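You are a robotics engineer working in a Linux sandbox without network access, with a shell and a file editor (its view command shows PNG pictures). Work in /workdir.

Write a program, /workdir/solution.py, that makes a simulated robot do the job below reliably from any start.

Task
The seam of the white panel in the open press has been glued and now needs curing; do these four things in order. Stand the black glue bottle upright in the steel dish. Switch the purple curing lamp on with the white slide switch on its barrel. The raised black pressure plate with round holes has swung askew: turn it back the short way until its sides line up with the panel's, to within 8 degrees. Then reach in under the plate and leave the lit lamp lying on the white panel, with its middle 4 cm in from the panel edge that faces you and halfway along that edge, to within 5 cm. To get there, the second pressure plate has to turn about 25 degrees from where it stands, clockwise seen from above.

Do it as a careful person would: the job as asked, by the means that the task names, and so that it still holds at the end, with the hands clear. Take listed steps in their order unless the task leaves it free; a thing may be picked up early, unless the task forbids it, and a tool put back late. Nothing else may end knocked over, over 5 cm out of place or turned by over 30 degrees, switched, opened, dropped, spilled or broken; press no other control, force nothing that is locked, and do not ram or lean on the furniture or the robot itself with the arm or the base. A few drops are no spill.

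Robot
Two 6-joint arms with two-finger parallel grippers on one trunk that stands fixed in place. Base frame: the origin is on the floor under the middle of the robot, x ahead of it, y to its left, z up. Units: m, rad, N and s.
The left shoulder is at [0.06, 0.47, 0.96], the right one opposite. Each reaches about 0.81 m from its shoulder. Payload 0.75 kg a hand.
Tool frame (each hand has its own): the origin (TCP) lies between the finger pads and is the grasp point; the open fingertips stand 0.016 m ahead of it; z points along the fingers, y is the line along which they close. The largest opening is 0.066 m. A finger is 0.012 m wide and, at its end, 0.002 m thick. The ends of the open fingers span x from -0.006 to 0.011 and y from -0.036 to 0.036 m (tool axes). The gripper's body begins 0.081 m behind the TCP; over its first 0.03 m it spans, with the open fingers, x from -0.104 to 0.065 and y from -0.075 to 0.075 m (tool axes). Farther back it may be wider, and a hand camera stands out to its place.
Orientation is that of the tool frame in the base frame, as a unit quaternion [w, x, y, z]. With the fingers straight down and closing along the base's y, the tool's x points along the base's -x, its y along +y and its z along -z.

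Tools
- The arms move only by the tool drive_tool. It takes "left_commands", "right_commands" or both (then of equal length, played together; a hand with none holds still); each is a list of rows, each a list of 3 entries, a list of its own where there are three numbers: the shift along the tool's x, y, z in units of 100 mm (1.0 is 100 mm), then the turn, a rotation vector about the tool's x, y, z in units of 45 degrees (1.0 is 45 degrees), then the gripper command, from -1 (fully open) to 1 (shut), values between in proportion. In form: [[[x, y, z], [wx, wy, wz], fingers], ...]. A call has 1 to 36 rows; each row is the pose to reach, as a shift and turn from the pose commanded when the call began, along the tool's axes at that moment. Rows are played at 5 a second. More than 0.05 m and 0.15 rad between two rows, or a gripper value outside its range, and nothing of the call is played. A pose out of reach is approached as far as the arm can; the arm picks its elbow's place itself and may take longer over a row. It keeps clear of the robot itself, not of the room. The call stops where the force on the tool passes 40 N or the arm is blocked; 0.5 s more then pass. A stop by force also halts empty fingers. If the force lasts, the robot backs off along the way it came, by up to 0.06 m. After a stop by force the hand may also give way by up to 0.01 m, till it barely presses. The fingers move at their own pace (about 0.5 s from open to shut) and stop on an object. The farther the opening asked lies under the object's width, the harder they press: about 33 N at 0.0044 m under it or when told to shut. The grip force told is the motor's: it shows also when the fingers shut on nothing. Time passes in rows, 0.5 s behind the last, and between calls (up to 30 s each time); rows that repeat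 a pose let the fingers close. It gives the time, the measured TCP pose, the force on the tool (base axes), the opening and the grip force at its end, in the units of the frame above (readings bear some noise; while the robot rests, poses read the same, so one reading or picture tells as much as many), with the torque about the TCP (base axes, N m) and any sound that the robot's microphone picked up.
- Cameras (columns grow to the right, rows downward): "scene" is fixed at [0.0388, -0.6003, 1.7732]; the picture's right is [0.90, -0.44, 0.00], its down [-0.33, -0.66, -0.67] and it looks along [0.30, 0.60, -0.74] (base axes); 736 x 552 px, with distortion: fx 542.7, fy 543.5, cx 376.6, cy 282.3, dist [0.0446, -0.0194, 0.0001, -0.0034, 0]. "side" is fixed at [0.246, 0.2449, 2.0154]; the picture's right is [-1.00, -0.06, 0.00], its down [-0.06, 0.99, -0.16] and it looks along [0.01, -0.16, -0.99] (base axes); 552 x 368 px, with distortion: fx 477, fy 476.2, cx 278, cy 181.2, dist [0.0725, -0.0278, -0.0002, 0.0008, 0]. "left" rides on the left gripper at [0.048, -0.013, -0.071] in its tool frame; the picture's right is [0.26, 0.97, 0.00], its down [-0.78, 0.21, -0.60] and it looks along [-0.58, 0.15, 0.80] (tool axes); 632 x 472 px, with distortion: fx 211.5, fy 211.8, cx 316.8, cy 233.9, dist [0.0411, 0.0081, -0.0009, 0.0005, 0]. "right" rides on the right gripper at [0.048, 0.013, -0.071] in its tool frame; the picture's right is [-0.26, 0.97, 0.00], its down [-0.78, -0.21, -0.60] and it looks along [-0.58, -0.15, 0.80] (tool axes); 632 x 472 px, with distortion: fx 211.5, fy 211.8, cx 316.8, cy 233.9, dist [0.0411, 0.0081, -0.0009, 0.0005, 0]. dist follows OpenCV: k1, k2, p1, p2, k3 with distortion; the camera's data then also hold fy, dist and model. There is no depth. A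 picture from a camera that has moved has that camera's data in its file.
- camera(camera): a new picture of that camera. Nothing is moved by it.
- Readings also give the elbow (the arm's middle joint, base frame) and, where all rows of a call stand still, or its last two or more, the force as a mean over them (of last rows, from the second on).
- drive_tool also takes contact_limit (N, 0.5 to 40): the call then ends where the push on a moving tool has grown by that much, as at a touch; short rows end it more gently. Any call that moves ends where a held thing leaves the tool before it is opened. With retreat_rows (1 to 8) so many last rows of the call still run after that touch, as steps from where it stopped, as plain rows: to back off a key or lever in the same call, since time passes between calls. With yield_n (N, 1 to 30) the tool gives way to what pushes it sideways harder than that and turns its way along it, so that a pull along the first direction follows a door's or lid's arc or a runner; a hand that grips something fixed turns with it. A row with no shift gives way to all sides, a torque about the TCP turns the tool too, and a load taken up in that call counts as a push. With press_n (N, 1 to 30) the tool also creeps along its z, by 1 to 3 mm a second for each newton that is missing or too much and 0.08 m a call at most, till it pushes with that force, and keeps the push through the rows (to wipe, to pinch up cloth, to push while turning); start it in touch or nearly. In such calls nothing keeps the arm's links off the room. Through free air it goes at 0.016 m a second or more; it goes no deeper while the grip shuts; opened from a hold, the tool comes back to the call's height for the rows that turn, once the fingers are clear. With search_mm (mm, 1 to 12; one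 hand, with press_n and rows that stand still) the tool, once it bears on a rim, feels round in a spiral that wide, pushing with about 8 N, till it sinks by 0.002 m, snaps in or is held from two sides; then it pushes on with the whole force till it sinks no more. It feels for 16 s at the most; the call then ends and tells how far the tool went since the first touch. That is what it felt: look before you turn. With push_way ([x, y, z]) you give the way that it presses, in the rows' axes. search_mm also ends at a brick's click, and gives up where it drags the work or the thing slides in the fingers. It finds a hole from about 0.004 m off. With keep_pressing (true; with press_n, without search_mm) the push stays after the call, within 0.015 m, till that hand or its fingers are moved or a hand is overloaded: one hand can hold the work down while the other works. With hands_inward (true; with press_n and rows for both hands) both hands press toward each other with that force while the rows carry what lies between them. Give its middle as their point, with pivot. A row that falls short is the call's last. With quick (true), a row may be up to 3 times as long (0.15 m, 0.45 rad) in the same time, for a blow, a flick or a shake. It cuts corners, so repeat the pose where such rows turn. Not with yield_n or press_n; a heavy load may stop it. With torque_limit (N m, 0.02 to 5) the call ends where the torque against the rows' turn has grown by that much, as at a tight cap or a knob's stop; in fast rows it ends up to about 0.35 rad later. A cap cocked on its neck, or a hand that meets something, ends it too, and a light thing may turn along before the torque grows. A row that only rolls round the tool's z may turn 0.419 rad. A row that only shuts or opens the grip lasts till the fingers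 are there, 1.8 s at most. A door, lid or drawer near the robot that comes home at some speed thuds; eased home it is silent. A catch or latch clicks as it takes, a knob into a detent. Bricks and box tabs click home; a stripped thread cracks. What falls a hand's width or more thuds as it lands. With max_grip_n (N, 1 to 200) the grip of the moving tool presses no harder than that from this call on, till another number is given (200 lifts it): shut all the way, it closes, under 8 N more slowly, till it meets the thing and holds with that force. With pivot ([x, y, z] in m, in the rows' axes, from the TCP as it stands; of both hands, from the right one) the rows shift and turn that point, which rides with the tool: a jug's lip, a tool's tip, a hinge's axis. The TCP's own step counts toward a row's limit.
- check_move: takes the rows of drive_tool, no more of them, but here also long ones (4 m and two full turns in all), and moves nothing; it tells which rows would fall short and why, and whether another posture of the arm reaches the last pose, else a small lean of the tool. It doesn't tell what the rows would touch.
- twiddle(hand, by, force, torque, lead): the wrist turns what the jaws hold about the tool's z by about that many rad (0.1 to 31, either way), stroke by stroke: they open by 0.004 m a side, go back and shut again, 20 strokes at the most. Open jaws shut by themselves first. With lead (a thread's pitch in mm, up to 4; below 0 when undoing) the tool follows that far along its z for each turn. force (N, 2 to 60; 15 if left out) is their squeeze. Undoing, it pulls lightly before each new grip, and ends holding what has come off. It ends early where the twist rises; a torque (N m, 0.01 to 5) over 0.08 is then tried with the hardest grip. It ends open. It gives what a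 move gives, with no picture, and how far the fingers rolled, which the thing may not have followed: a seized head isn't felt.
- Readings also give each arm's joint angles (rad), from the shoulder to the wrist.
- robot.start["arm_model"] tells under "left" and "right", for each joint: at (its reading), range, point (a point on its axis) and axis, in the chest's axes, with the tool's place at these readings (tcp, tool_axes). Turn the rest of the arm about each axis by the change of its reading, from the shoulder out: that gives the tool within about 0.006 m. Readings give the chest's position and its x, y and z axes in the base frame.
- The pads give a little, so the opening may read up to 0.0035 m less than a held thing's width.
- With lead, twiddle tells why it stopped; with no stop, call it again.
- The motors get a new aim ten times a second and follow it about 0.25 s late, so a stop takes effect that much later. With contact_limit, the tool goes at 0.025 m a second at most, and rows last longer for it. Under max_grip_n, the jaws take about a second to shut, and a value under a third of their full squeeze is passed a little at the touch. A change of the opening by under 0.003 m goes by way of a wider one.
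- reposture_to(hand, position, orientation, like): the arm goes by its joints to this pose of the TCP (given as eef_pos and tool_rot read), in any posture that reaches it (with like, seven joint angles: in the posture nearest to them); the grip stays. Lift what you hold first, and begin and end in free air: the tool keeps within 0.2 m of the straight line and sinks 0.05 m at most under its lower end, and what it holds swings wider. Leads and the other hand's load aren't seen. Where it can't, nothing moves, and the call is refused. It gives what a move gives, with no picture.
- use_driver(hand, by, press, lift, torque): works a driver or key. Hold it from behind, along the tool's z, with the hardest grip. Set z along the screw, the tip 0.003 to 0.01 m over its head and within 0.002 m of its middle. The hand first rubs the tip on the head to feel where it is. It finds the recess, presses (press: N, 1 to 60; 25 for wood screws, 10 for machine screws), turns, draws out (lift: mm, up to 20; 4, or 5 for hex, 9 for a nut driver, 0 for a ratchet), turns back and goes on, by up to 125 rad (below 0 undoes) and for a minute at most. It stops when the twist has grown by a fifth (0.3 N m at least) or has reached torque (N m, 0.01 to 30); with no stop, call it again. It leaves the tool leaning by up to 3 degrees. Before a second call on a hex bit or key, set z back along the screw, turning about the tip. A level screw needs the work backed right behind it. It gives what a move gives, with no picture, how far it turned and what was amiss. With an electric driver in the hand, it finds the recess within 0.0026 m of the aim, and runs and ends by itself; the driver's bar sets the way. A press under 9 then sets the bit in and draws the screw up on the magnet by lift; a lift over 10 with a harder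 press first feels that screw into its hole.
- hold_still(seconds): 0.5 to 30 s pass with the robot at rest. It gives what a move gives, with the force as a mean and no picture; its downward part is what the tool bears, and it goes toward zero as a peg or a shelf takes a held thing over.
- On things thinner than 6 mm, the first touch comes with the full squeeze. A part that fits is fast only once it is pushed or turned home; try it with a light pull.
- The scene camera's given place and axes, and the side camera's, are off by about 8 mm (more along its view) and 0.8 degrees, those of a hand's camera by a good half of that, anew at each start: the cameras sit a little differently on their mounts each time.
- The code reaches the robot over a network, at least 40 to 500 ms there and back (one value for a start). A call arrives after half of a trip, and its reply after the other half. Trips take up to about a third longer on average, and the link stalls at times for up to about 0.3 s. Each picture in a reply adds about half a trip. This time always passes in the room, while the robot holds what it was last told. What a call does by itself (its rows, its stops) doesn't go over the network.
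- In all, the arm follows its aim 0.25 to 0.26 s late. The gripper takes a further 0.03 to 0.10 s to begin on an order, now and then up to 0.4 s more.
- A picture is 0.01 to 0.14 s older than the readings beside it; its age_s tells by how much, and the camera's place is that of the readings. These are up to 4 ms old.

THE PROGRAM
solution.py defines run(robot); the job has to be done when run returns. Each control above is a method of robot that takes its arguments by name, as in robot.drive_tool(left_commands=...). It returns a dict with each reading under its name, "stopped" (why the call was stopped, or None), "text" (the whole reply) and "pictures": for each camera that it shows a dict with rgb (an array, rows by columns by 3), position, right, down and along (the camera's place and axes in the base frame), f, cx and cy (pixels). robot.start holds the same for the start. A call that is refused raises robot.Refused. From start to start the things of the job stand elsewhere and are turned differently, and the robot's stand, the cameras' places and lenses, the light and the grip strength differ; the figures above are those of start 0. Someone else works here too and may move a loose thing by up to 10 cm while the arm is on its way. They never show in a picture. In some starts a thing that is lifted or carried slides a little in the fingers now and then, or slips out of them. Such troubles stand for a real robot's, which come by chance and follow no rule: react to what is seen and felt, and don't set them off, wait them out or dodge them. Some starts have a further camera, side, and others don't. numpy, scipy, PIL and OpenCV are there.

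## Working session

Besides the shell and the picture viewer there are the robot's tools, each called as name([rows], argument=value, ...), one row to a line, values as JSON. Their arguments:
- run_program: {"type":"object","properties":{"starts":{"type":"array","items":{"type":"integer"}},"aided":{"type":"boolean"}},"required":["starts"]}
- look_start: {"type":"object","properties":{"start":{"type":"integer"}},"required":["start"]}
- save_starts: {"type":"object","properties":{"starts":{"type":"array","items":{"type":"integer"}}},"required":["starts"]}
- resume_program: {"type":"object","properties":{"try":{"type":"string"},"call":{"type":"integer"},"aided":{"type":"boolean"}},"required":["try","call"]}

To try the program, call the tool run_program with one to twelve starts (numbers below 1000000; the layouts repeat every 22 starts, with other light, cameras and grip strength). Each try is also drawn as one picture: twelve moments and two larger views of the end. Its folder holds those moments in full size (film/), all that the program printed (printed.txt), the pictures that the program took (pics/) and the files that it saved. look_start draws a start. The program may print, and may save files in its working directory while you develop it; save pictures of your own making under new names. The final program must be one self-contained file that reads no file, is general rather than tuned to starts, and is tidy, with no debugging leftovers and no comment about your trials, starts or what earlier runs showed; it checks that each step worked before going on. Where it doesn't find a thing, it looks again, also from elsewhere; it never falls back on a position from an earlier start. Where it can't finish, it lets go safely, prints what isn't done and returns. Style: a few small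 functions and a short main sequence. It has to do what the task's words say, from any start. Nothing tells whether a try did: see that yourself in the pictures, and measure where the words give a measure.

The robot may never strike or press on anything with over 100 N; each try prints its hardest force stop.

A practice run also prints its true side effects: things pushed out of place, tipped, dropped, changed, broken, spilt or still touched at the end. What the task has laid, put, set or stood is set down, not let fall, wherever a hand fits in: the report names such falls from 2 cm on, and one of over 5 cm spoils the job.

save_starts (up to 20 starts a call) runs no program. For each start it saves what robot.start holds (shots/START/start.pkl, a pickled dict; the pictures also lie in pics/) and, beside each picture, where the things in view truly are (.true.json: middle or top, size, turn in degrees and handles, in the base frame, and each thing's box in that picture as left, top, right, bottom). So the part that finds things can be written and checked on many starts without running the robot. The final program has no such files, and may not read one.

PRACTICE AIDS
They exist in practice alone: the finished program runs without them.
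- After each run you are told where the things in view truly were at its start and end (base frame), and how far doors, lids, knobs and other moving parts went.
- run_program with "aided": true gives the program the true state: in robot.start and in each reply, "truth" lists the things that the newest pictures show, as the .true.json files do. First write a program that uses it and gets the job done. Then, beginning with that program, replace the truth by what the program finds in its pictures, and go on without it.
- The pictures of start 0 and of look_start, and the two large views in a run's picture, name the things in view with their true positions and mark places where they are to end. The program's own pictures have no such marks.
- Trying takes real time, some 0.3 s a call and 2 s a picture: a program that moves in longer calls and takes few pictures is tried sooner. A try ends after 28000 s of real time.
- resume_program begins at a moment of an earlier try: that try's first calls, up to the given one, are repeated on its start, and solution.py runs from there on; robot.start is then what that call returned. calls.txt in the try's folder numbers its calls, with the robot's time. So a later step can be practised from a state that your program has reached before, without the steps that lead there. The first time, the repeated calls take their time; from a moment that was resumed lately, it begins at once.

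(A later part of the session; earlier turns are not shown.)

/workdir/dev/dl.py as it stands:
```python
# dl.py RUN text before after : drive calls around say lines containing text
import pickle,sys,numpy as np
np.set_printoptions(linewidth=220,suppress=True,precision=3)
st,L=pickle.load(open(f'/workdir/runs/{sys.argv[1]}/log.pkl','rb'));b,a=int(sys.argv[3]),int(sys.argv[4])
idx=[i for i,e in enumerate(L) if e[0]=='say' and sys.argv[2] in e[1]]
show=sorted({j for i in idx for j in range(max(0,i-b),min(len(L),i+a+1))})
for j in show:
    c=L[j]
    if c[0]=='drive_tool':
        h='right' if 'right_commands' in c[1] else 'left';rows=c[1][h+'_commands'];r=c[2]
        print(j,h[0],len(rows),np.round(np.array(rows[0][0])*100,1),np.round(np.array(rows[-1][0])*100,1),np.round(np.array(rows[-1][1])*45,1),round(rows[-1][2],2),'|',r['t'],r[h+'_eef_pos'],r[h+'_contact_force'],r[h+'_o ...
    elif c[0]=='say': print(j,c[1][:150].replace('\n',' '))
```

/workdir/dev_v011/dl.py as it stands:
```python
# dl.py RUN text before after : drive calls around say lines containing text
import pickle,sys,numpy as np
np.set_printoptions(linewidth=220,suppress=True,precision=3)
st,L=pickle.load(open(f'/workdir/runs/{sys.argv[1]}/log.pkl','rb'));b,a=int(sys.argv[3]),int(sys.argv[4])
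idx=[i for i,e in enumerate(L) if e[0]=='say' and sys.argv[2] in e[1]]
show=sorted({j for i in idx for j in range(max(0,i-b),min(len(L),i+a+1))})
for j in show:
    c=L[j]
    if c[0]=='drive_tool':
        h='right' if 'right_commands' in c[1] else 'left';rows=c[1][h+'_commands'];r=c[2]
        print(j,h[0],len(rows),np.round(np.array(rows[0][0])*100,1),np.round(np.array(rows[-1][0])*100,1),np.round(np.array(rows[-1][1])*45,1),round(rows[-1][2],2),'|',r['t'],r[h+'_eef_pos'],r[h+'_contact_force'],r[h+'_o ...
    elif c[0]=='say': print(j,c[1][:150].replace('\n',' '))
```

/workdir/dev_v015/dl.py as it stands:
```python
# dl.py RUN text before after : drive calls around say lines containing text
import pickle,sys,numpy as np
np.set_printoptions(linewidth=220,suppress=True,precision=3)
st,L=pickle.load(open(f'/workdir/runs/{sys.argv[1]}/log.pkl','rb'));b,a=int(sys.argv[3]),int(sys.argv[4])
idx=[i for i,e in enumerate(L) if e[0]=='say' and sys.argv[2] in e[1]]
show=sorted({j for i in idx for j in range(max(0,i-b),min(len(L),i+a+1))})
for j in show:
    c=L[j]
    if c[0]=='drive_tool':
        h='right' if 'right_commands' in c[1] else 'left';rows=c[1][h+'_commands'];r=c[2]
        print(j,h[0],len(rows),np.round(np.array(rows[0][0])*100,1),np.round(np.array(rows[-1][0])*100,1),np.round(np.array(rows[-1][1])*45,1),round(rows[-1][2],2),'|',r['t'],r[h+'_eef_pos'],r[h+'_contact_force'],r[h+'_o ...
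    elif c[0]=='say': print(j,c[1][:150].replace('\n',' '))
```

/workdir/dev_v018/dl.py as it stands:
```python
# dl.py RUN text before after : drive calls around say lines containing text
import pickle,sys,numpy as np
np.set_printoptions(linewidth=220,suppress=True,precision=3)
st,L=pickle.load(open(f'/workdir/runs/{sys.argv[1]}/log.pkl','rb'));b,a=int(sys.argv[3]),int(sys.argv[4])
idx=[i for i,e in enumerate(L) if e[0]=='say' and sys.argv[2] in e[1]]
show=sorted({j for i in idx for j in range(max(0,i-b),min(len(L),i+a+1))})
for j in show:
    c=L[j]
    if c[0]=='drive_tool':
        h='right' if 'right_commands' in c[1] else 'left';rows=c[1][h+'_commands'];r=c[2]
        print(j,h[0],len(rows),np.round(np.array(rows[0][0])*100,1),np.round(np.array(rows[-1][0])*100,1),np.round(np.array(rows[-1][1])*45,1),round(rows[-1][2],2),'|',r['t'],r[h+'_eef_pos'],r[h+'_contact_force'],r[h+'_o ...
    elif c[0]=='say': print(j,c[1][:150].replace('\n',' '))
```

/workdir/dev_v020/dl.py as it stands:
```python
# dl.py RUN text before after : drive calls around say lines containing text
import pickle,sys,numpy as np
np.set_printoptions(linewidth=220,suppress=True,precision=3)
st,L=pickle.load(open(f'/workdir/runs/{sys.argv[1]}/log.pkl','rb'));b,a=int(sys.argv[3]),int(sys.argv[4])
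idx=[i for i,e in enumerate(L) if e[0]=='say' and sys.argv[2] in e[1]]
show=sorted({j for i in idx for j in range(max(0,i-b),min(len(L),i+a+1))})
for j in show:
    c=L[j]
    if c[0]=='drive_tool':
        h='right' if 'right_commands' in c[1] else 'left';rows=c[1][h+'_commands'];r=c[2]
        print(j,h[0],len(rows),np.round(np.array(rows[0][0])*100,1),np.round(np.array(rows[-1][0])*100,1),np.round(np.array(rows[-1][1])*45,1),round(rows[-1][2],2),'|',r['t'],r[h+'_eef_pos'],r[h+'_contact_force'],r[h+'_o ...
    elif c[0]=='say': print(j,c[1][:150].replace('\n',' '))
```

```bash
cd /workdir/dev && grep -v '^    ' ../runs/029_start89/say.txt | grep -B16 -A22 'Setback' | cut -c1-110; python dl.py 029_start89 'missed the switch' 16 0
```

```text
look 19 r [-0.24  -0.09   0.822] [-80.  46.   1.] d 0.7 0.2 36 0.8
hand [95.6, 93.9] [-0.2, -0.1, 0.4, 0.1, -0.3, -0.0]
look 20 r [-0.284 -0.056  0.934] [-61.  50.  -1.] d 0.0 0.1 103 0.87
  seen lamp [-0.228 -0.151  0.8  ] -80.3 1.0
roll 0 0 0.25
plan right 30 [-0.23  -0.161  0.848] [ 25.  70. 180.] to [-0.228 -0.151  0.8  ] -80
route 0.029 3
look 21 r [-0.248 -0.101  0.92 ] [  -8.   71. -125.] d 4.5 0.9 141 0.84
  seen lamp [-0.227 -0.143  0.793] -79.9 1.0
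roll 0 0 0.67
route 0.029 3
look 22 r [-0.229 -0.16   0.885] [ 25.  70. 180.] d 0.7 0.1 68 0.81
  seen lamp [-0.23  -0.147  0.8  ] -79.8 1.0
roll 0 0 0.09
switch 0.09
settle 2 1.5 [ 1. 11.  3.  4.  1.  1.]
PRINT Setback: the fingers missed the switch.
route 0.029 3
look 23 r [-0.36  -0.15   0.914] [  0.  35. 179.] d 1.3 0.4 129 0.89
  seen lamp [-0.156 -0.167  0.801] -81.2 1.0
roll 0 0 0.12
plan right 19 [-0.162 -0.179  0.848] [ 24.  50. 120.] to [-0.156 -0.167  0.801] -81
look 24 r [-0.225 -0.149  0.886] [ 11.  48. 139.] d 0.3 0.2 68 0.79
  seen lamp [-0.157 -0.166  0.801] -79.9 1.0
roll 0 0 0.11
look 25 r [-0.163 -0.177  0.884] [ 24.  50. 120.] d 0.0 0.0 25 0.96
  seen lamp [-0.158 -0.166  0.8  ] -80.0 1.0
roll 0 0 0.11
switch 0.11
settle 2 1.3 [ 1. 13.  3.  1.  1.  1.]
down [ 1.7  2.1 -1. ] 21
look 26 r [-0.162 -0.191  0.875] [ 25.  50. 120.] d 0.0 0.0 25 0.95
  seen lamp [-0.158 -0.173  0.8  ] -80.8 1.0
roll 0 0 0.96
switch 0.96
switch 0.96
PRINT STEP lining the plate up with the panel
route 0.029 3
plan left 30 [-0.165  0.096  1.11 ] [-10.  10.  -0.] to [0. 0. 0.] 0
309     lamp [139]
310   seen lamp [-0.23  -0.147  0.8  ] -79.8 1.0
311     dish 0.25 [-0.22, -0.15] 0.63
312     bottle 1 []
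313     plate 0 24.9
314 roll 0 0 0.09
315 switch 0.09
316 r 4 [-0.  0.  0.] [-0.  0.  0.] [ 0. -0. -0.] 1.0 | 205.4 [0.2786, -0.1721, 0.8832] [2.1, 3.5, 2.1] 0.0 [ 1.045  0.056  2.18  -0.337  0.648 -2.274] None
317 r 3 [-3.9 -3.5  6.4] [-11.   -8.3  21. ] [ 0.3 -0.5 -0.2] 1.0 | 206.8 [0.2727, -0.1644, 0.8664] [2.3, 1.3, 7.3] 0.0 [ 1.068  0.101  2.194 -0.365  0.588 -2.218] None
318 r 1 [-2.6  2.1  5.8] [-2.6  2.1  5.8] [-0.3 -0.7 -0.1] 1.0 | 207.9 [0.2719, -0.165, 0.8604] [0.6, 2.5, 7.4] 0.0 [ 1.068  0.117  2.196 -0.365  0.583 -2.218] None
319 settle 2 1.5 [ 1. 11.  3.  4.  1.  1.]
320 r 1 [-0.1  1.6  4. ] [-0.1  1.6  4. ] [-0.1  0.1 -0. ] 1.0 | 208.9 [0.2724, -0.166, 0.856] [0.8, 4.3, 7.8] 0.0 [ 1.065  0.126  2.201 -0.368  0.565 -2.217] None
321 r 1 [-0.9  1.4  3.9] [-0.9  1.4  3.9] [-0.3 -0.   0.1] 1.0 | 210.0 [0.2736, -0.1675, 0.8524] [0.0, 3.1, 8.2] 0.0 [ 1.059  0.133  2.208 -0.375  0.552 -2.213] None
322 r 1 [-1.1 -1.6  3.7] [-1.1 -1.6  3.7] [-0.2  0.1 -0. ] 1.0 | 211.0 [0.2742, -0.1688, 0.8474] [-1.0, -1.8, 5.6] 0.0 [ 1.061  0.147  2.208 -0.394  0.552 -2.196] None
323 r 1 [-1.4 -2.2  4. ] [-1.4 -2.2  4. ] [0.5 0.2 0.3] 1.0 | 212.1 [0.2733, -0.1663, 0.843] [0.0, -0.3, 6.9] 0.0 [ 1.063  0.161  2.21  -0.394  0.532 -2.183] None
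324 r 1 [-1.   0.1  3.9] [-1.   0.1  3.9] [ 0.1  0.3 -0.2] 1.0 | 213.1 [0.2745, -0.1652, 0.8397] [1.2, -0.3, 7.2] 0.0 [ 1.063  0.173  2.21  -0.412  0.518 -2.166] None
325 PRINT Setback: the fingers missed the switch.
```

```bash
cd /workdir/dev && ls && wc -l p*.py && cat p7_task.py
```

```text
ba.pkl
ba.py
ba2.pkl
ba2.py
bev0.pkl
bev1.pkl
bew0.pkl
bew1.pkl
bfit.py
build.sh
bx.py
data.py
dbg.py
dl.py
dv.py
e1.py
e2.py
e3.py
e4.py
e5.py
e6.py
e7.py
ed.py
efit.py
el.npy
el.py
ev.py
f1.py
f2.py
final.py
fing.pkl
fl.py
fr.py
g1.py
h1.pkl
h1.py
h2.pkl
h2.py
h3.py
h4.pkl
h4.py
h5.py
h6.py
kin.py
kin0.py
kin1.py
lay.py
lfit.py
lpA0.pkl
lpA1.pkl
lpB0.pkl
lpB1.pkl
lpC0.pkl
lpC1.pkl
lpD0.pkl
lpD1.pkl
mfit.py
mock.py
mont.py
o1.py
o2.py
o3.py
o4.py
p1_geom.py
p2_model.py
p3_vision.py
p4_kin.py
p5_arm.py
p6_find.py
p7_task.py
rl.py
rp.py
s1.txt
s2.txt
sides.pkl
sim.py
sim2.py
sim3.py
sw.py
t1.py
t10.py
t11.py
t12.py
t13.py
t14.py
t15.py
t16.py
t17.py
t18.py
t19.py
t2.py
t20.py
t21.py
t22.py
t23.py
t24.py
t25.py
t26.py
t27.py
t28.py
t29.py
t3.py
t30.py
t31.py
t32.py
t33.py
t34.py
t35.py
t36.py
t37.py
t38.py
t39.py
t3p.py
t4.py
t40.py
t41.py
t42.py
t43.py
t44.py
t45.py
t46.py
t47.py
t48.py
t49.py
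t5.py
t50.py
t51.py
t52.py
t53.py
t54.py
t5p.py
t6.py
t7.py
t7p.py
t8.py
t9.py
tap.py
tcam.py
tip0.pkl
tip1.pkl
tops.pkl
tri.py
vis.py
x1.py
x2.py
x3.py
x4.py
  127 p1_geom.py
   87 p2_model.py
  166 p3_vision.py
   54 p4_kin.py
  342 p5_arm.py
  240 p6_find.py
  617 p7_task.py
 1633 total

# ---------------------------------------------------------------- looking around

FINDERS = {LAMP: find_lamp, DISH: find_dish, BOTTLE: find_bottle, PLATE: find_plate}
MIDDLES = {LAMP: (0, 0, 0.02), BOTTLE: (0, 0, 0.06), DISH: (0, 0, 0.04), PLATE: (-PLATE_HALF, 0, PLATE_Z)}
TABLE_SPOTS = {"left": [(-0.15, 0.27), (-0.17, 0.1), (-0.02, 0.27), (-0.18, -0.05)],
               "right": [(-0.17, -0.06), (-0.2, -0.22), (-0.17, 0.1), (-0.17, 0.25)]}


class Places(dict):
    """The pose of each known body in the press's frame, and what else is known of the things."""

    def __init__(self):
        super().__init__({PRESS: np.eye(4), STAND: np.eye(4)})
        self.set_down = set()  # bodies that last left a hand on purpose
        self.lit = False  # whether the lamp's switch has been seen on, and not doubted since
        self.roll = 0  # quarter turns that would bring the lamp's switch to the top


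def middle(body, places):
    return apply(places[body], np.array(MIDDLES[body]))[0]


def around_it(body, view, places):
    return [item for item in places.items() if item[0] is not body] + view.hiders


def in_sight(view, point, scene):
    """Whether a point is near the camera, in its picture and not hidden."""
    point = apply(inv(view.pose), point)
    return (np.linalg.norm(point) < 0.35 and view.shows(view.pixels(point), 20)[0]
            and first_hits(seen_from(view.pose, scene), point)[0][0] > 0.9)


def follow_hold(arm, view):
    """Bring the pose of the held thing in the hand up to date; a bottle that has slid down may hang by its cap."""
    body, inner = arm.held
    if body is BOTTLE and abs(arm.opening - CAP_WIDTH) < 0.005:
        inner = inner @ pose((inv(inner)[2, 3] - CAP_HEIGHT) * UP)
    elif not arm.has_hold_of(body):
        raise Setback("the thing has slipped from its grip")
    scene = around_it(body, view, arm.places)
    steady, slid = (locate(view, body, arm.tool(), (0.005, 0.001, 0.005, 0.02, turn, 0.02), scene, inner)
                    for turn in (0.04, 0.2))
    frame, evidence = slid if slid[1] > steady[1] + 10 else steady
    debug("hand", [steady[1], slid[1]], pose_vector(inv(arm.tool()) @ frame @ inv(inner)) * [1000, 1000, 1000, 57, 57, 57])
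    arm.held = (body, inv(arm.tool()) @ frame if evidence > CONVINCING else inner)
    view.hiders.append((body, arm.tool() @ arm.held[1]))


def inspect_lamp(view, places):
    """Note which way up the lamp lies and whether it can still count as lit; gives the switch's slide."""
    scene = around_it(LAMP, view, places)
    roll = lamp_roll(view, places[LAMP], scene)
    places.roll = places.roll if roll is None else roll
    slide = np.nan if places.roll else switch_slide(view, places[LAMP], scene)
    places.lit = places.lit and not places.roll and not slide < 0.6
    debug("roll", places.roll, -9 if roll is None else roll, slide)
    return slide


def observe(arm, *wanted):
    """Look with a hand camera and bring the places and the hold up to date; the view's `seen` lists what was found."""
    view, places = arm.look(), arm.places
    view.seen, in_hand = [], [hand.held[0] for hand in (arm, arm.other) if hand.held]
    if arm.held:
        follow_hold(arm, view)
    for body, find in FINDERS.items():
        if arm.calibrated and body not in in_hand:
            scene = around_it(body, view, places)
            widely = body in wanted or body not in places or in_sight(view, middle(body, places), scene)
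            frame = find(view, scene, places.get(body), widely)
            if frame is not None:
                debug("seen", body, frame, places)
                places[body] = frame
                view.seen.append(body)
    view.slide = inspect_lamp(view, places) if LAMP in view.seen else np.nan
    return view


def viewpoint(arm, target, distance, avoid=()):
    """A posture from which the hand camera shows a point well, away from earlier camera positions."""
    yaw, pitch, roll, scale = choices(np.radians(range(-100, 101, 20)), np.radians(range(5, 96, 15)),
                                      [0, np.pi], [0.85, 1, 1.25])
    tools = aim(np.zeros(3), yaw, pitch, roll)
    sight = apply(arm.mount, unit(np.array([0, -0.45, 1])) * distance * scale[:, None])
    tools[:, :3, 3] = target - np.einsum("nij,nj->ni", tools[:, :3, :3], sight)
    eyes, joints = (tools @ arm.mount)[:, :3, 3], arm.reach(tools)
    hiders = [(body, arm.places[body]) for body in (PRESS, PLATE)] + arm.other.bodies()
    probes = target + 0.05 * np.r_[np.eye(3), -np.eye(3)[:2]] + 0.005 * UP
    shown = np.mean([first_hits(seen_from(pose(probe), hiders), eyes - probe)[0] > 1 for probe in probes], 0)
    worth = 3 * shown - 2 * abs(unit(eyes - target)[:, 2] - 0.7) - 0.1 * abs(joints - arm.joints).sum(1)
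    for eye in avoid:
        worth -= 2 * np.exp(-(np.linalg.norm(eyes - eye, axis=1) / 0.1) ** 2)
    room = arm.clearance(joints)
    if room.max() < 0.025:
        raise NoWay(f"the {arm.name} hand has no place to look from")
    return joints[np.argmax(np.where(room >= 0.025, worth, -np.inf))]


def scan(arm, *wanted):
    """Look with one hand from place after place until each wanted body has been seen afresh; gives those not seen."""
    missing, eyes = set(wanted), []
    spots = [np.r_[spot, TABLE_Z + 0.03] for spot in TABLE_SPOTS[arm.name]]
    arm.grip(OPEN)
    for count in range(len(spots) + 2):
        known = [middle(body, arm.places) for body in wanted if body in missing and body in arm.places]
        try:
            arm.go(viewpoint(arm, known[0] if known and count < 2 else spots[count % len(spots)], 0.24, eyes))
        except NoWay:
            continue
        view = observe(arm, *missing)
        eyes.append(view.pose[:3, 3])
        missing -= set(view.seen if view.trusted else [])
        if not missing:
            break
    return missing


def survey(arm, *wanted):
    """See the wanted bodies afresh, with one hand's camera or else the other's."""
    for hand in (arm, arm.other):
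        hand.other.park()
        wanted = scan(hand, *wanted)
        if not wanted:
            return
    raise Setback("a thing is nowhere to be seen")


def nearest_arm(arms, body):
    places = arms[0].places
    if body not in places:
        return arms[body is LAMP]
    return min(arms, key=lambda arm: np.linalg.norm(arm.shoulder[:2, 3] - places[body][:2, 3]))


# ---------------------------------------------------------------- picking up and putting down


class Grips:
    """Ways to take a body: tool poses in its frame before and after the fingers align it, and their drawbacks."""

    def __init__(self, body, before, after, costs, opening, standoff):
        self.body, self.before, self.after, self.costs = body, before, after, costs
        self.opening, self.standoff = opening, standoff


class Goals:
    """Poses at which a body may be put, their drawbacks, the height to come down from, and what it may stand in."""

    def __init__(self, frames, costs, hover, touching=()):
        self.frames, self.costs, self.hover, self.touching = frames, costs, hover, list(touching)


def lowest(body, frame):
    return apply(frame, body.skin)[:, 2].min()


def bottle_grips():
    """Grips round the bottle's body, from all sides; those well below its shoulder hold best."""
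    height, yaw, pitch, roll, short = choices([0.06, 0.072], headings(36), np.radians([8, 14, 20, 26, 32, 40, 48]),
                                              [0, np.pi], [0, 0.006])
    tools = aim(height[:, None] * UP, yaw, pitch, roll)
    tools[:, :3, 3] -= short[:, None] * tools[:, :3, 2]
    return Grips(BOTTLE, tools, tools, 0.6 * (short + height - 0.06) + 0.005 * abs(pitch - 0.5), OPEN, 0.06)


def lamp_grips(spots, pitches, ends, opening=0.048):
    """Grips across the lamp at some spots along it, the fingers dipping toward either of its ends."""
    along, pitch, end, roll, lean, skew = choices(spots, np.radians(pitches), ends, [0, np.pi],
                                                  [-0.22, 0, 0.22], [-0.25, 0, 0.25])
    points = np.c_[along, 0 * along, 0.004 + 0.016 * np.sin(pitch) + 0.006 * np.cos(pitch)]
    after, before = aim(points, end, pitch, roll), spin(2, skew) @ spin(0, lean) @ aim(np.zeros(3), end, pitch, roll)
    before[:, :3, 3] = points + 0.012 * abs(lean)[:, None] * UP
    costs = 0.04 * abs(lean) + 0.02 * abs(skew) + 0.04 * abs(along) + 0.01 * (along > 0.04)
    return Grips(LAMP, before, after, costs, opening, 0.045)


def pick_room(arm, grips, frame):
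    """The room that each grip leaves on the way in; fingertips close to the support count as little room."""
    tools, floor = frame @ grips.before, lowest(grips.body, frame)
    contact = dict(opening=grips.opening, touching=[grips.body], floor=floor)
    tips = apply(tools, box((-0.0017, 0.0079), (-grips.opening / 2, grips.opening / 2), [0.016]))[..., 2].min(1)
    return np.min([arm.room(tools, backed(tools, grips.standoff / 2), **contact),
                   arm.room(backed(tools, grips.standoff), **contact) + 0.004, 8 * (tips - floor) + 0.005], 0)


def put_room(arm, grips, hold, goals):
    """The room that each goal leaves for coming down and for drawing back."""
    tools, floor = goals.frames @ hold, lowest(grips.body, goals.frames[0])
    contact = dict(opening=grips.opening, held=(grips.body, inv(hold)), touching=goals.touching, floor=floor)
    return np.minimum(arm.room(tools, raised(tools, goals.hover), **contact),
                      arm.room(backed(tools, grips.standoff), **contact))


def best_goal(arm, grips, hold, goals, start, needed):
    """The worth and the pose of the roomiest goal that the wrist comes to from a tool pose without winding round."""
    room = put_room(arm, grips, hold, goals)
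    winding = abs(arm.reach(goals.frames @ hold) - arm.reach(start)).max(1)
    usable = (room > needed) & ((winding < 2.6) | (grips.body is LAMP))
    worth = np.where(usable, room - goals.costs - 0.002 * winding, -np.inf)
    return worth.max(), goals.frames[np.argmax(worth)]


def repeat_costs(arm, tools):
    """The drawback of tool poses that resemble those at which the arm has failed to take something."""
    return sum(0.012 * np.exp(-2 * (((tools - failed) * [1, 1, 1, 15]) ** 2).sum((1, 2))) for failed in arm.failed)


def plan_move(arms, grips, goals, needed):
    """The arm and the grip's index that bring a body to one of the goals with most room, or None."""
    frame, options = arms[0].places[grips.body], []
    for arm in arms:
        room, costs = pick_room(arm, grips, frame), grips.costs + repeat_costs(arm, frame @ grips.before)
        order = [index for index in np.argsort(costs - room) if room[index] > needed]
        for index in order[:20] + order[20::1 + len(order) // 30]:
            worth, goal = best_goal(arm, grips, grips.after[index], goals, frame @ grips.after[index], needed)
            if worth > -np.inf:
                options.append((min(room[index], worth + 0.005) + 0.3 * worth - costs[index], arm, index, goal))
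    options.sort(key=lambda option: -option[0])
    roomy_first = ROUTE_TRIES[:4], ROUTE_TRIES[4:6], ROUTE_TRIES[6:]
    for tries, (_, arm, index, goal) in itertools.product(roomy_first, options[:8]):
        hold = grips.after[index]
        with suppress(NoWay):
            ends = arm.reach(np.array([raised(frame @ grips.before[index], 0.008), raised(goal @ hold, goals.hover)]))
            arm.route(*ends, tries, opening=WIDTHS[grips.body], held=(grips.body, inv(hold)), floor=TABLE_Z)
            debug("plan", arm, _, frame @ grips.before[index], goal)
            return arm, index
    return None


def approach(arm, body, pose_on_body, opening, standoff):
    """Bring the tool to a standoff from its pose on a body, and see on the way that the body is still where it was."""
    arm.other.park()
    planned, roll = arm.places[body], arm.places.roll
    arm.grip(opening)
    for share in (0.65, 1):
        arm.go(arm.reach(standoff(planned @ pose_on_body)), share)
        view = observe(arm, body)
        if np.linalg.norm(pose_vector(inv(planned) @ arm.places[body]) * [1, 1, 1, 0.08, 0.08, 0.08]) > 0.02:
            raise Setback("the thing has been moved")
        if arm.places.roll != roll:
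            raise Setback("the lamp lies another way up than it seemed")
    if body not in view.seen:
        raise Setback("the thing is not in front of the hand")
    return view


def pick_up(arm, grips, index):
    """Take a body with one of the grips, make sure that it is held, and lift it off its support."""
    body, places = grips.body, arm.places
    arm.failed.append(places[body] @ grips.before[index])
    approach(arm, body, grips.before[index], grips.opening, lambda tool: backed(tool, grips.standoff))
    tool = places[body] @ grips.before[index]
    arm.settle(backed(tool, grips.standoff / 2), 0.003)
    arm.settle(tool)
    arm.grip(0)
    debug("grip", arm)
    if not arm.has_hold_of(body):
        raise Setback("the fingers missed")
    arm.failed.pop()
    arm.held = (body, inv(grips.after[index]))
    del places[body]
    places.set_down.discard(body)
    arm.glide(raised(arm.tool(), 0.008))


def still_there(witness, bodies):
    """Whether a free hand's camera finds the bodies where they were."""
    before = dict(witness.places)
    if bodies and scan(witness, *bodies):
        raise Setback("the place to put the thing is not to be seen")
    witness.park()
    return all(as_before(witness.places[body], before[body], 0.022) for body in bodies)


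def touch_down(arm, goal, hover):
    """Lower the held body by feel from above a pose; says whether it rests at about that pose."""
    tool = goal @ inv(arm.held[1])
    arm.settle(raised(tool, hover), 0.004)
    eased = arm.press_down(tool, 5, 0.02)
    if eased is not None:
        arm.drive([eased])
< truncated lines 440-445 >
...rn False


def put_down(arm, grips, goals_now):
    """Carry the held body to the best of the goals, looking again on the way; set it down and draw back."""
    for _ in range(10):
        observe(arm)
        goals, hold = goals_now(), inv(arm.held[1])
        worth, goal = best_goal(arm, grips, hold, goals, arm.tool(), -0.002)
        if worth == -np.inf:
            raise Setback("there is no room to put the thing down")
        above = raised(goal @ hold, goals.hover)
        if arm.miss(above) > 0.015:
            arm.go(arm.reach(above), 0.6 if arm.miss(above) > 0.16 else 1, floor=TABLE_Z)
        elif still_there(arm.other, goals.touching) and touch_down(arm, goal, goals.hover):
            arm.held, arm.places[grips.body] = None, unspun(goal) if grips.body is BOTTLE else goal
            arm.places.set_down.add(grips.body)
            arm.grip(grips.opening)
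            arm.glide(backed(arm.tool(), grips.standoff))
            return
    raise Setback("the thing does not get to its place")


def move(arms, grips, goals_now, needed):
    """Take a body to one of the goals if there is a way with the needed room; says whether there was."""
    plan = plan_move(arms, grips, goals_now(), needed)
    if plan:
        pick_up(plan[0], grips, plan[1])
        put_down(plan[0], grips, goals_now)
    return bool(plan)


# ---------------------------------------------------------------- the four steps

LAMP_GOAL = np.array([-PANEL_HALF + 0.04, 0.0])
BOTTLE_GRIPS = bottle_grips()
REAR_GRIPS = lamp_grips([-0.06], [40, 44, 48, 53], [0])
ANY_GRIPS = lamp_grips([-0.062, -0.04, -0.015, 0.01, 0.028, 0.058], [40, 46, 53, 62, 75, 90], [0, np.pi])
SIDE_GRIPS = lamp_grips([-0.062, -0.04, -0.015, 0.058], [40, 46, 53, 62, 75, 90], [0, np.pi])
TOP_GRIPS = lamp_grips([-0.035, -0.018], [80, 90], [0, np.pi], 0.038)
OPEN_TABLE = flat_poses([-0.21, -0.23], np.arange(-0.25, 0.21, 0.05), TABLE_Z, headings(18))


def stand_bottle(arms):
    """Stand the bottle in the dish, and look at it there."""
    places = arms[0].places

    def in_dish():
        frames = places[DISH] @ raised(spin(2, headings(30)), DISH_FLOOR)
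        return Goals(frames, np.zeros(len(frames)), 0.055, [DISH])

    survey(nearest_arm(arms, BOTTLE), BOTTLE, DISH, *([] if LAMP in places else [LAMP]))
    if not bottle_stands(places) and move(arms, BOTTLE_GRIPS, in_dish, 0.002):
        survey(nearest_arm(arms, BOTTLE), BOTTLE, DISH)


def bottle_stands(places):
    return (BOTTLE in places.set_down and places[BOTTLE][2, 2] > 0.97
            and np.linalg.norm((places[BOTTLE] - places[DISH])[:2, 3]) < 0.045)


def fetch_lamp(arms):
    """Lay the lamp out in the open, turned so that a hand can take it from behind and bring it to the panel."""
    places, frames = arms[0].places, OPEN_TABLE[OPEN_TABLE[:, 0, 0] > -0.2]
    worth = np.full(len(frames), -np.inf)
    for arm, hold in itertools.product(arms, REAR_GRIPS.after[REAR_GRIPS.costs == REAR_GRIPS.costs.min()][:6]):
        room = put_room(arm, REAR_GRIPS, hold, Goals(frames, 0, 0.02))
        winding = abs(arm.reach(frames @ hold) - arm.reach(flat_pose(*LAMP_GOAL, PANEL_Z + 0.015) @ hold)).max(1)
        worth = np.fmax(worth, np.where(room > 0.011, room - 0.004 * winding, np.nan))
    frames, worth = frames[worth > -1], worth[worth > -1]
    costs = 0.02 * np.linalg.norm((frames - places[LAMP])[:, :2, 3], axis=1) + 0.7 * (0.02 - worth)
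    grips = SIDE_GRIPS if places.roll else ANY_GRIPS
    if not len(frames) or not move(arms, grips, lambda: Goals(frames, costs, 0.015), 0.002):
        raise Setback("no way to take the lamp")
    survey(nearest_arm(arms, LAMP), LAMP)


def right_lamp(arms):
    """Take the lamp that lies on its side, and set it down on an edge, rolled so far back that it settles upright."""
    places = arms[0].places
    frames = OPEN_TABLE @ pose(0.019 * UP, (0.93 * places.roll, 0, 0)) @ pose(-0.013 * UP)
    costs = 0.02 * np.linalg.norm((frames - places[LAMP])[:, :2, 3], axis=1)
    if move(arms, TOP_GRIPS, lambda: Goals(frames, costs, 0.015), 0.004):
        places.roll = 0
        survey(nearest_arm(arms, LAMP), LAMP)
    else:
        fetch_lamp(arms)


def fingertip_poses(point, yaw, pitch, roll, push):
    """Tool poses with the shut fingers' foremost corner in the push direction at a point."""
    tools = aim(point, yaw, pitch, roll)
    corners = box((-0.0017, 0.0079), (-0.003, 0.003), [0.016])
    weights = np.exp((push @ tools[:, :3, :3]) @ corners.T / 0.001)
    tools[:, :3, 3] -= np.einsum("nij,nj->ni", tools[:, :3, :3], weights @ corners / weights.sum(1, keepdims=True))
    return tools


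def plan_switch(arms):
    """The arm, and the tool's pose on the lamp, that press on the switch with most room, or None."""
    lamp = arms[0].places[LAMP]
    yaw, pitch, roll = np.radians(choices(range(0, 360, 15), [50, 60, 70, 80], range(0, 360, 30)))
    tools = fingertip_poses((SWITCH_OFF, 0, SWITCH_TOP), yaw, pitch, roll, -UP)
    eyes = (tools @ arms[0].mount)[:, :3, 3]
    costs = 0.015 * (1.4 - pitch) + 0.02 * (1 - unit(eyes)[:, 2])
    first, last = lamp @ tools, lamp @ flat_pose(0.015, 0) @ tools
    rooms = np.array([np.minimum(arm.room(first, last, opening=0, touching=[LAMP], floor=TABLE_Z),
                                 arm.room(raised(first, 0.035), opening=OPEN, touching=[LAMP])) for arm in arms])
    which, index = np.unravel_index(np.argmax(np.where(rooms > 0.01, rooms - costs, -1)), rooms.shape)
    debug("plan", arms[which], rooms[which, index], lamp @ tools[index], lamp)
    return (arms[which], tools[index]) if rooms[which, index] > 0.01 else None


def stroke_switch(arm, on_switch):
    """Press the shut fingertips on the switch and draw them toward the lamp's tip."""
    tool, way = arm.places[LAMP] @ on_switch, arm.places[LAMP][:3, 0]
    arm.grip(0)
    arm.settle(raised(tool, 0.012))
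    if arm.press_down(tool, 13, 0.007) is None:
        raise Setback("the fingers missed the switch")
    arm.inch(way, SWITCH_TRAVEL + 0.005)
    arm.inch(unit(UP + 0.3 * way), 0.005)
    arm.glide(raised(arm.tool(), 0.025))
    arm.grip(OPEN)


def light_lamp(arms):
    """Slide the lamp's switch on, first bringing the lamp within reach if need be, and look at the switch."""
    places = arms[0].places
    survey(nearest_arm(arms, LAMP), LAMP)
    if places.roll:
        right_lamp(arms)
        return
    plan = plan_switch(arms)
    if not plan:
        fetch_lamp(arms)
        plan = plan_switch(arms)
    if not plan:
        raise Setback("no way to reach the switch")
    arm, on_switch = plan
    view = approach(arm, LAMP, on_switch, OPEN, lambda tool: raised(tool, 0.035))
    for _ in range(2):
        debug("switch", view.slide)
        if LAMP in view.seen and not places.roll and not view.slide > 0.8:
            stroke_switch(arm, on_switch)
            view = observe(arm, LAMP)
    debug("switch", view.slide)
    places.lit = view.slide > 0.8


def push_plate(arms, goal):
    """Push the near side of the plate, at the end that stands out, as far as turns it to an angle; gives the arm."""
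    places = arms[0].places
    askew = yaw_of(places[PLATE])
    for arm in arms:
        arm.park()
    yaw, pitch, roll = np.radians(choices(range(-30, 31, 10), [0, 10, 20], range(0, 360, 45)))
    tools = fingertip_poses((-PLATE_TOUCH, 0.095 * np.sign(askew), PLATE_Z), yaw, pitch, roll, np.array([1.0, 0, 0]))
    before = places[PLATE] @ flat_pose(-0.035, 0) @ tools
    rooms = np.array([arm.room(before, places[PLATE] @ tools, opening=0, touching=[PLATE]) for arm in arms])
    stretch = np.nan_to_num([np.maximum(1.3 - arm.reach(tools)[:, 2], 0) for arm in arms], nan=10)
    costs = 0.03 * stretch + 0.01 * abs(yaw) + 0.01 * abs(pitch - 0.2)
    which, index = np.unravel_index(np.argmax(rooms - costs), rooms.shape)
    if rooms[which, index] < 0.005:
        raise NoWay("no way to reach the plate")
    arm, tool = arms[which], tools[index]
    debug("plan", arm, rooms[which][index], tool, np.eye(4))
    arm.grip(0)
    arm.go(arm.reach(before[index]))
    observe(arm)
    arm.settle(places[PLATE] @ flat_pose(-0.01, 0) @ tool)
    for turn in np.r_[np.linspace(askew, goal, 2 + int(abs(askew) / 0.08))[1:], goal, goal]:
        if (spin(2, turn) @ tool - arm.tool())[0, 3] > 0.0015:
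            arm.glide(spin(2, turn) @ tool, 0.006)
            debug("push", arm, spin(2, turn) @ tool)
        places[PLATE] = spin(2, turn)
    arm.glide(flat_pose(-0.05, 0) @ arm.tool())
    return arm


def square_plate(arms):
    """Push and look until the plate is square; what one push falls short or goes too far is made up for in the next."""
    places, further = arms[0].places, 0.0
    for _ in range(3):
        askew = yaw_of(places[PLATE])
        arm = push_plate(arms, -further * np.sign(askew)) if abs(askew) > np.radians(3) else nearest_arm(arms, LAMP)
        survey(arm, PLATE)
        if abs(yaw_of(places[PLATE])) < np.radians(3):
            break
        further = np.clip(further + yaw_of(places[PLATE]) * np.sign(askew), -0.1, 0.1)


def plate_is_square(places):
    return PLATE in places and abs(yaw_of(places[PLATE])) < np.radians(5)


def lay_lamp(arms):
    """Lay the lit lamp on the panel, by way of the open table if need be, and look at it there."""
    places = arms[0].places

    def on_panel():
        frames = flat_poses(LAMP_GOAL[0] + np.array([0, 0.005]), LAMP_GOAL[1:], PANEL_Z, np.radians(range(-40, 41, 10)))
        return Goals(frames, 0.003 * abs(frames[:, 1, 0]) - 0.5 * (frames[:, 0, 3] - LAMP_GOAL[0]), 0.015)

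    survey(nearest_arm(arms, LAMP), LAMP)
    if not places.lit:
        light_lamp(arms)
    elif not lamp_lies(places):
        if not move(arms, REAR_GRIPS, on_panel, 0.01 if places[LAMP][2, 3] < 0.9 else 0.002):
            fetch_lamp(arms)
            move(arms, REAR_GRIPS, on_panel, 0.002)
        survey(nearest_arm(arms, LAMP), LAMP)


def lamp_lies(places):
    return (LAMP in places.set_down and abs(places[LAMP][2, 3] - PANEL_Z) < 0.012
            and np.linalg.norm(places[LAMP][:2, 3] - LAMP_GOAL) < 0.035)


# ---------------------------------------------------------------- setting up, recovering, the main sequence

FIXED = ("scene", "side")


def give_up_hold(arm, opening):
    """Lower whatever is between the fingers until it rests, open them, and expect the thing right below."""
    if arm.held:
        with suppress(Setback):
            if arm.opening > 0.01:
                arm.press_down(arm.tool(), 5, arm.tool()[2, 3] - TABLE_Z - 0.01)
        body, frame = arm.held[0], arm.tool() @ arm.held[1]
        over_panel = frame[2, 3] > 0.95 and abs(frame[:2, 3]).max() < PANEL_HALF + 0.02
        arm.held, arm.places[body] = None, levelled(frame, PANEL_Z if over_panel else TABLE_Z)
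        arm.grip(opening)


def let_go(arm):
    """Set down what the hand still holds, at the nearest free spot of the table or else right below, and draw back."""
    if arm.held:
        grips = BOTTLE_GRIPS if arm.held[0] is BOTTLE else ANY_GRIPS
        nearby = 0.05 * np.linalg.norm((OPEN_TABLE - arm.tool())[:, :2, 3], axis=1)
        try:
            arm.drive([arm.command] * 3)
            put_down(arm, grips, lambda: Goals(OPEN_TABLE, nearby, 0.015))
        except Setback:
            give_up_hold(arm, grips.opening)
    if arm.calibrated and arm.clearance(arm.joints[None])[0] < 0.015:
        arm.grip(max(arm.fingers, 0.048) if arm.opening > 0.005 else 0)
        ways = np.array([backed(arm.tool(), 0.04), raised(arm.tool(), 0.04), flat_pose(-0.04, 0) @ arm.tool()])
        arm.glide(ways[np.argmax(arm.clearance(arm.reach(ways)))])


def find_press(arms):
    """Find the press with the fixed cameras, or else with all cameras after swinging the hands inward.

    The better two cameras agree on its place, the less the hands' cameras may shift it later.
    """
    robot, places = arms[0].robot, arms[0].places
    names = [name for name in FIXED if name in robot.start["pictures"]]
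    for swing in (1, 1, -2):
        hiders = arms[0].bodies() + arms[1].bodies()
        views = {name: View(robot.camera(camera=name)["pictures"][name]) for name in names}
        fits = [fit_press(view, hiders, 0.008 if name in FIXED else 0.04) for name, view in views.items()]
        (quality, press, askew), *others = sorted(fits, key=lambda fit: -fit[0])
        debug("press", quality, press[:2, 3], np.degrees(askew))
        if quality > 35:
            places.update({STAND: inv(press), PLATE: spin(2, askew)})
            if others:
                doubt = np.r_[np.ones(6), [0.002, 0.006] + abs(others[0][1] - press)[:2, 3]]
                arms[0].spread = arms[1].spread = np.minimum(ERROR_SPREAD, np.diag(doubt) ** 2)
            return True
        names = list(robot.start["pictures"])
        for arm in arms:
            arm.follow([arm.joints - swing * np.array([0.2 * arm.side, 0.05, 0, 0, 0.1, 0])], 0.02)
    return False


def take_bearings(arms):
    """Find the press, and have each hand's camera find out from it where the hand truly is."""
    if PLATE not in arms[0].places and not find_press(arms):
        raise Setback("the press is not to be seen")
    for arm in arms:
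        if not arm.calibrated:
            x, y = inv(arm.shoulder)[:2, 3]
            arm.go(np.r_[np.arctan2(y, x), HOME[1:]])
            observe(arm)
            arm.park()
        if not arm.calibrated:
            scan(arm, PLATE)
    if not all(arm.calibrated for arm in arms):
        raise Setback("a hand's camera does not recognise the press")


def carry_out(work, holds, arms):
    """Work at a step until it is seen to hold, getting clear after each setback; says whether it does."""
    for _ in range(10):
        try:
            work(arms)
            if holds(arms[0].places):
                return True
        except Setback as setback:
            print(f"Setback: {setback}.")
            for arm in arms:
                with suppress(Setback):
                    let_go(arm)
    return False


STEPS = [("finding the press", take_bearings, lambda places: PLATE in places),
         ("standing the glue bottle in the dish", stand_bottle, bottle_stands),
         ("switching the lamp on", light_lamp, lambda places: places.lit),
         ("lining the plate up with the panel", square_plate, plate_is_square),
         ("laying the lamp on the panel", lay_lamp, lamp_lies)]


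def run(robot):
    """Take the steps in their order, going back to any that is later seen to have come undone."""
    places = Places()
    arms = [Arm(robot, name, places) for name in ("left", "right")]
    arms[0].other, arms[1].other = arms[1], arms[0]
    for name, work, holds in 2 * STEPS:
        debug("step", name)
        if not holds(places) and not carry_out(work, holds, arms):
            print("Not done:", "; ".join(step for step, _, done in STEPS if step == name or not done(places)))
            break
    for arm in arms:
        with suppress(Setback):
            if arm.calibrated:
                arm.park()
```

```bash
cd /workdir/dev && cat ed.py && sed -n 236,252p p7_task.py && cat final.py && cat build.sh
```

```text
def sub(f,a,b):
    f='/workdir/dev/'+f;s=open(f).read();assert s.count(a)==1,(f,a,s.count(a));open(f,'w').write(s.replace(a,b))
def between(f,a,b,new):
    f='/workdir/dev/'+f;s=open(f).read();assert s.count(a)==1,(f,a,s.count(a));i=s.index(a);j=s.index(b,i+1) if b else len(s);open(f,'w').write(s[:i]+new+s[j:])
    arm.grip(opening)
    for share in (0.65, 1):
        arm.go(arm.reach(standoff(planned @ pose_on_body)), share)
        view = observe(arm, body)
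        if np.linalg.norm(pose_vector(inv(planned) @ arm.places[body]) * [1, 1, 1, 0.08, 0.08, 0.08]) > 0.02:
            raise Setback("the thing has been moved")
        if arm.places.roll != roll:
            raise Setback("the lamp lies another way up than it seemed")
    if body not in view.seen:
        raise Setback("the thing is not in front of the hand")
    return view


def pick_up(arm, grips, index):
    """Take a body with one of the grips, make sure that it is held, and lift it off its support."""
    body, places = grips.body, arm.places
    arm.failed.append(places[body] @ grips.before[index])
import ast,glob,re
s=''.join(open(f).read() for f in sorted(glob.glob('/workdir/dev/p?_*.py')))
s=re.sub(r'^ *debug\(.*\n','',s,flags=re.M)
for a,b in (('        before = self.tool()\n        if found','        if found'),):
    assert s.count(a)==1,a
    s=s.replace(a,b)
s=re.sub(r'\n{2,}(# -{20,} (?!geometry))',r'\n\n\n\1',s) # section spacing
s=s.rstrip()+'\n'
t=ast.parse(s)
for fn in [n for n in ast.walk(t) if isinstance(n,ast.FunctionDef)]:
    st={n.id for n in ast.walk(fn) if isinstance(n,ast.Name) and isinstance(n.ctx,ast.Store)}|{a.arg for a in fn.args.args}
    ld={n.id for n in ast.walk(fn) if isinstance(n,ast.Name) and isinstance(n.ctx,ast.Load)}
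    if st-ld-{'_','self'}: print('unused in',fn.name,st-ld-{'_','self'})
ld={n.id for n in ast.walk(t) if isinstance(n,ast.Name) and isinstance(n.ctx,ast.Load)}|{n.attr for n in ast.walk(t) if isinstance(n,ast.Attribute) and isinstance(n.ctx,ast.Load)}
df={n.name for n in ast.walk(t) if isinstance(n,(ast.FunctionDef,ast.ClassDef))}|{n.id for b in t.body if isinstance(b,ast.Assign) for n in ast.walk(b) if isinstance(n,ast.Name) and isinstance(n.ctx,ast.Store)}|{a.asname or a.name for n in t.body if isinstance(n,(ast.Import,ast.ImportFrom)) for a in n.names}|{n.attr for n in ast.walk(t) if isinstance(n,ast.Attribute) and isinstance(n.ctx,ast.Store)}
print('never used',df-ld)
open('/workdir/solution.py','w').write(s);print(len(s.split('\n')),'lines, longest',max(map(len,s.split('\n'))))
#!/bin/sh
cd /workdir/dev; cat p1_geom.py p2_model.py p3_vision.py p4_kin.py p5_arm.py p6_find.py p7_task.py dbg.py tap.py "$@" > ../solution.py
```

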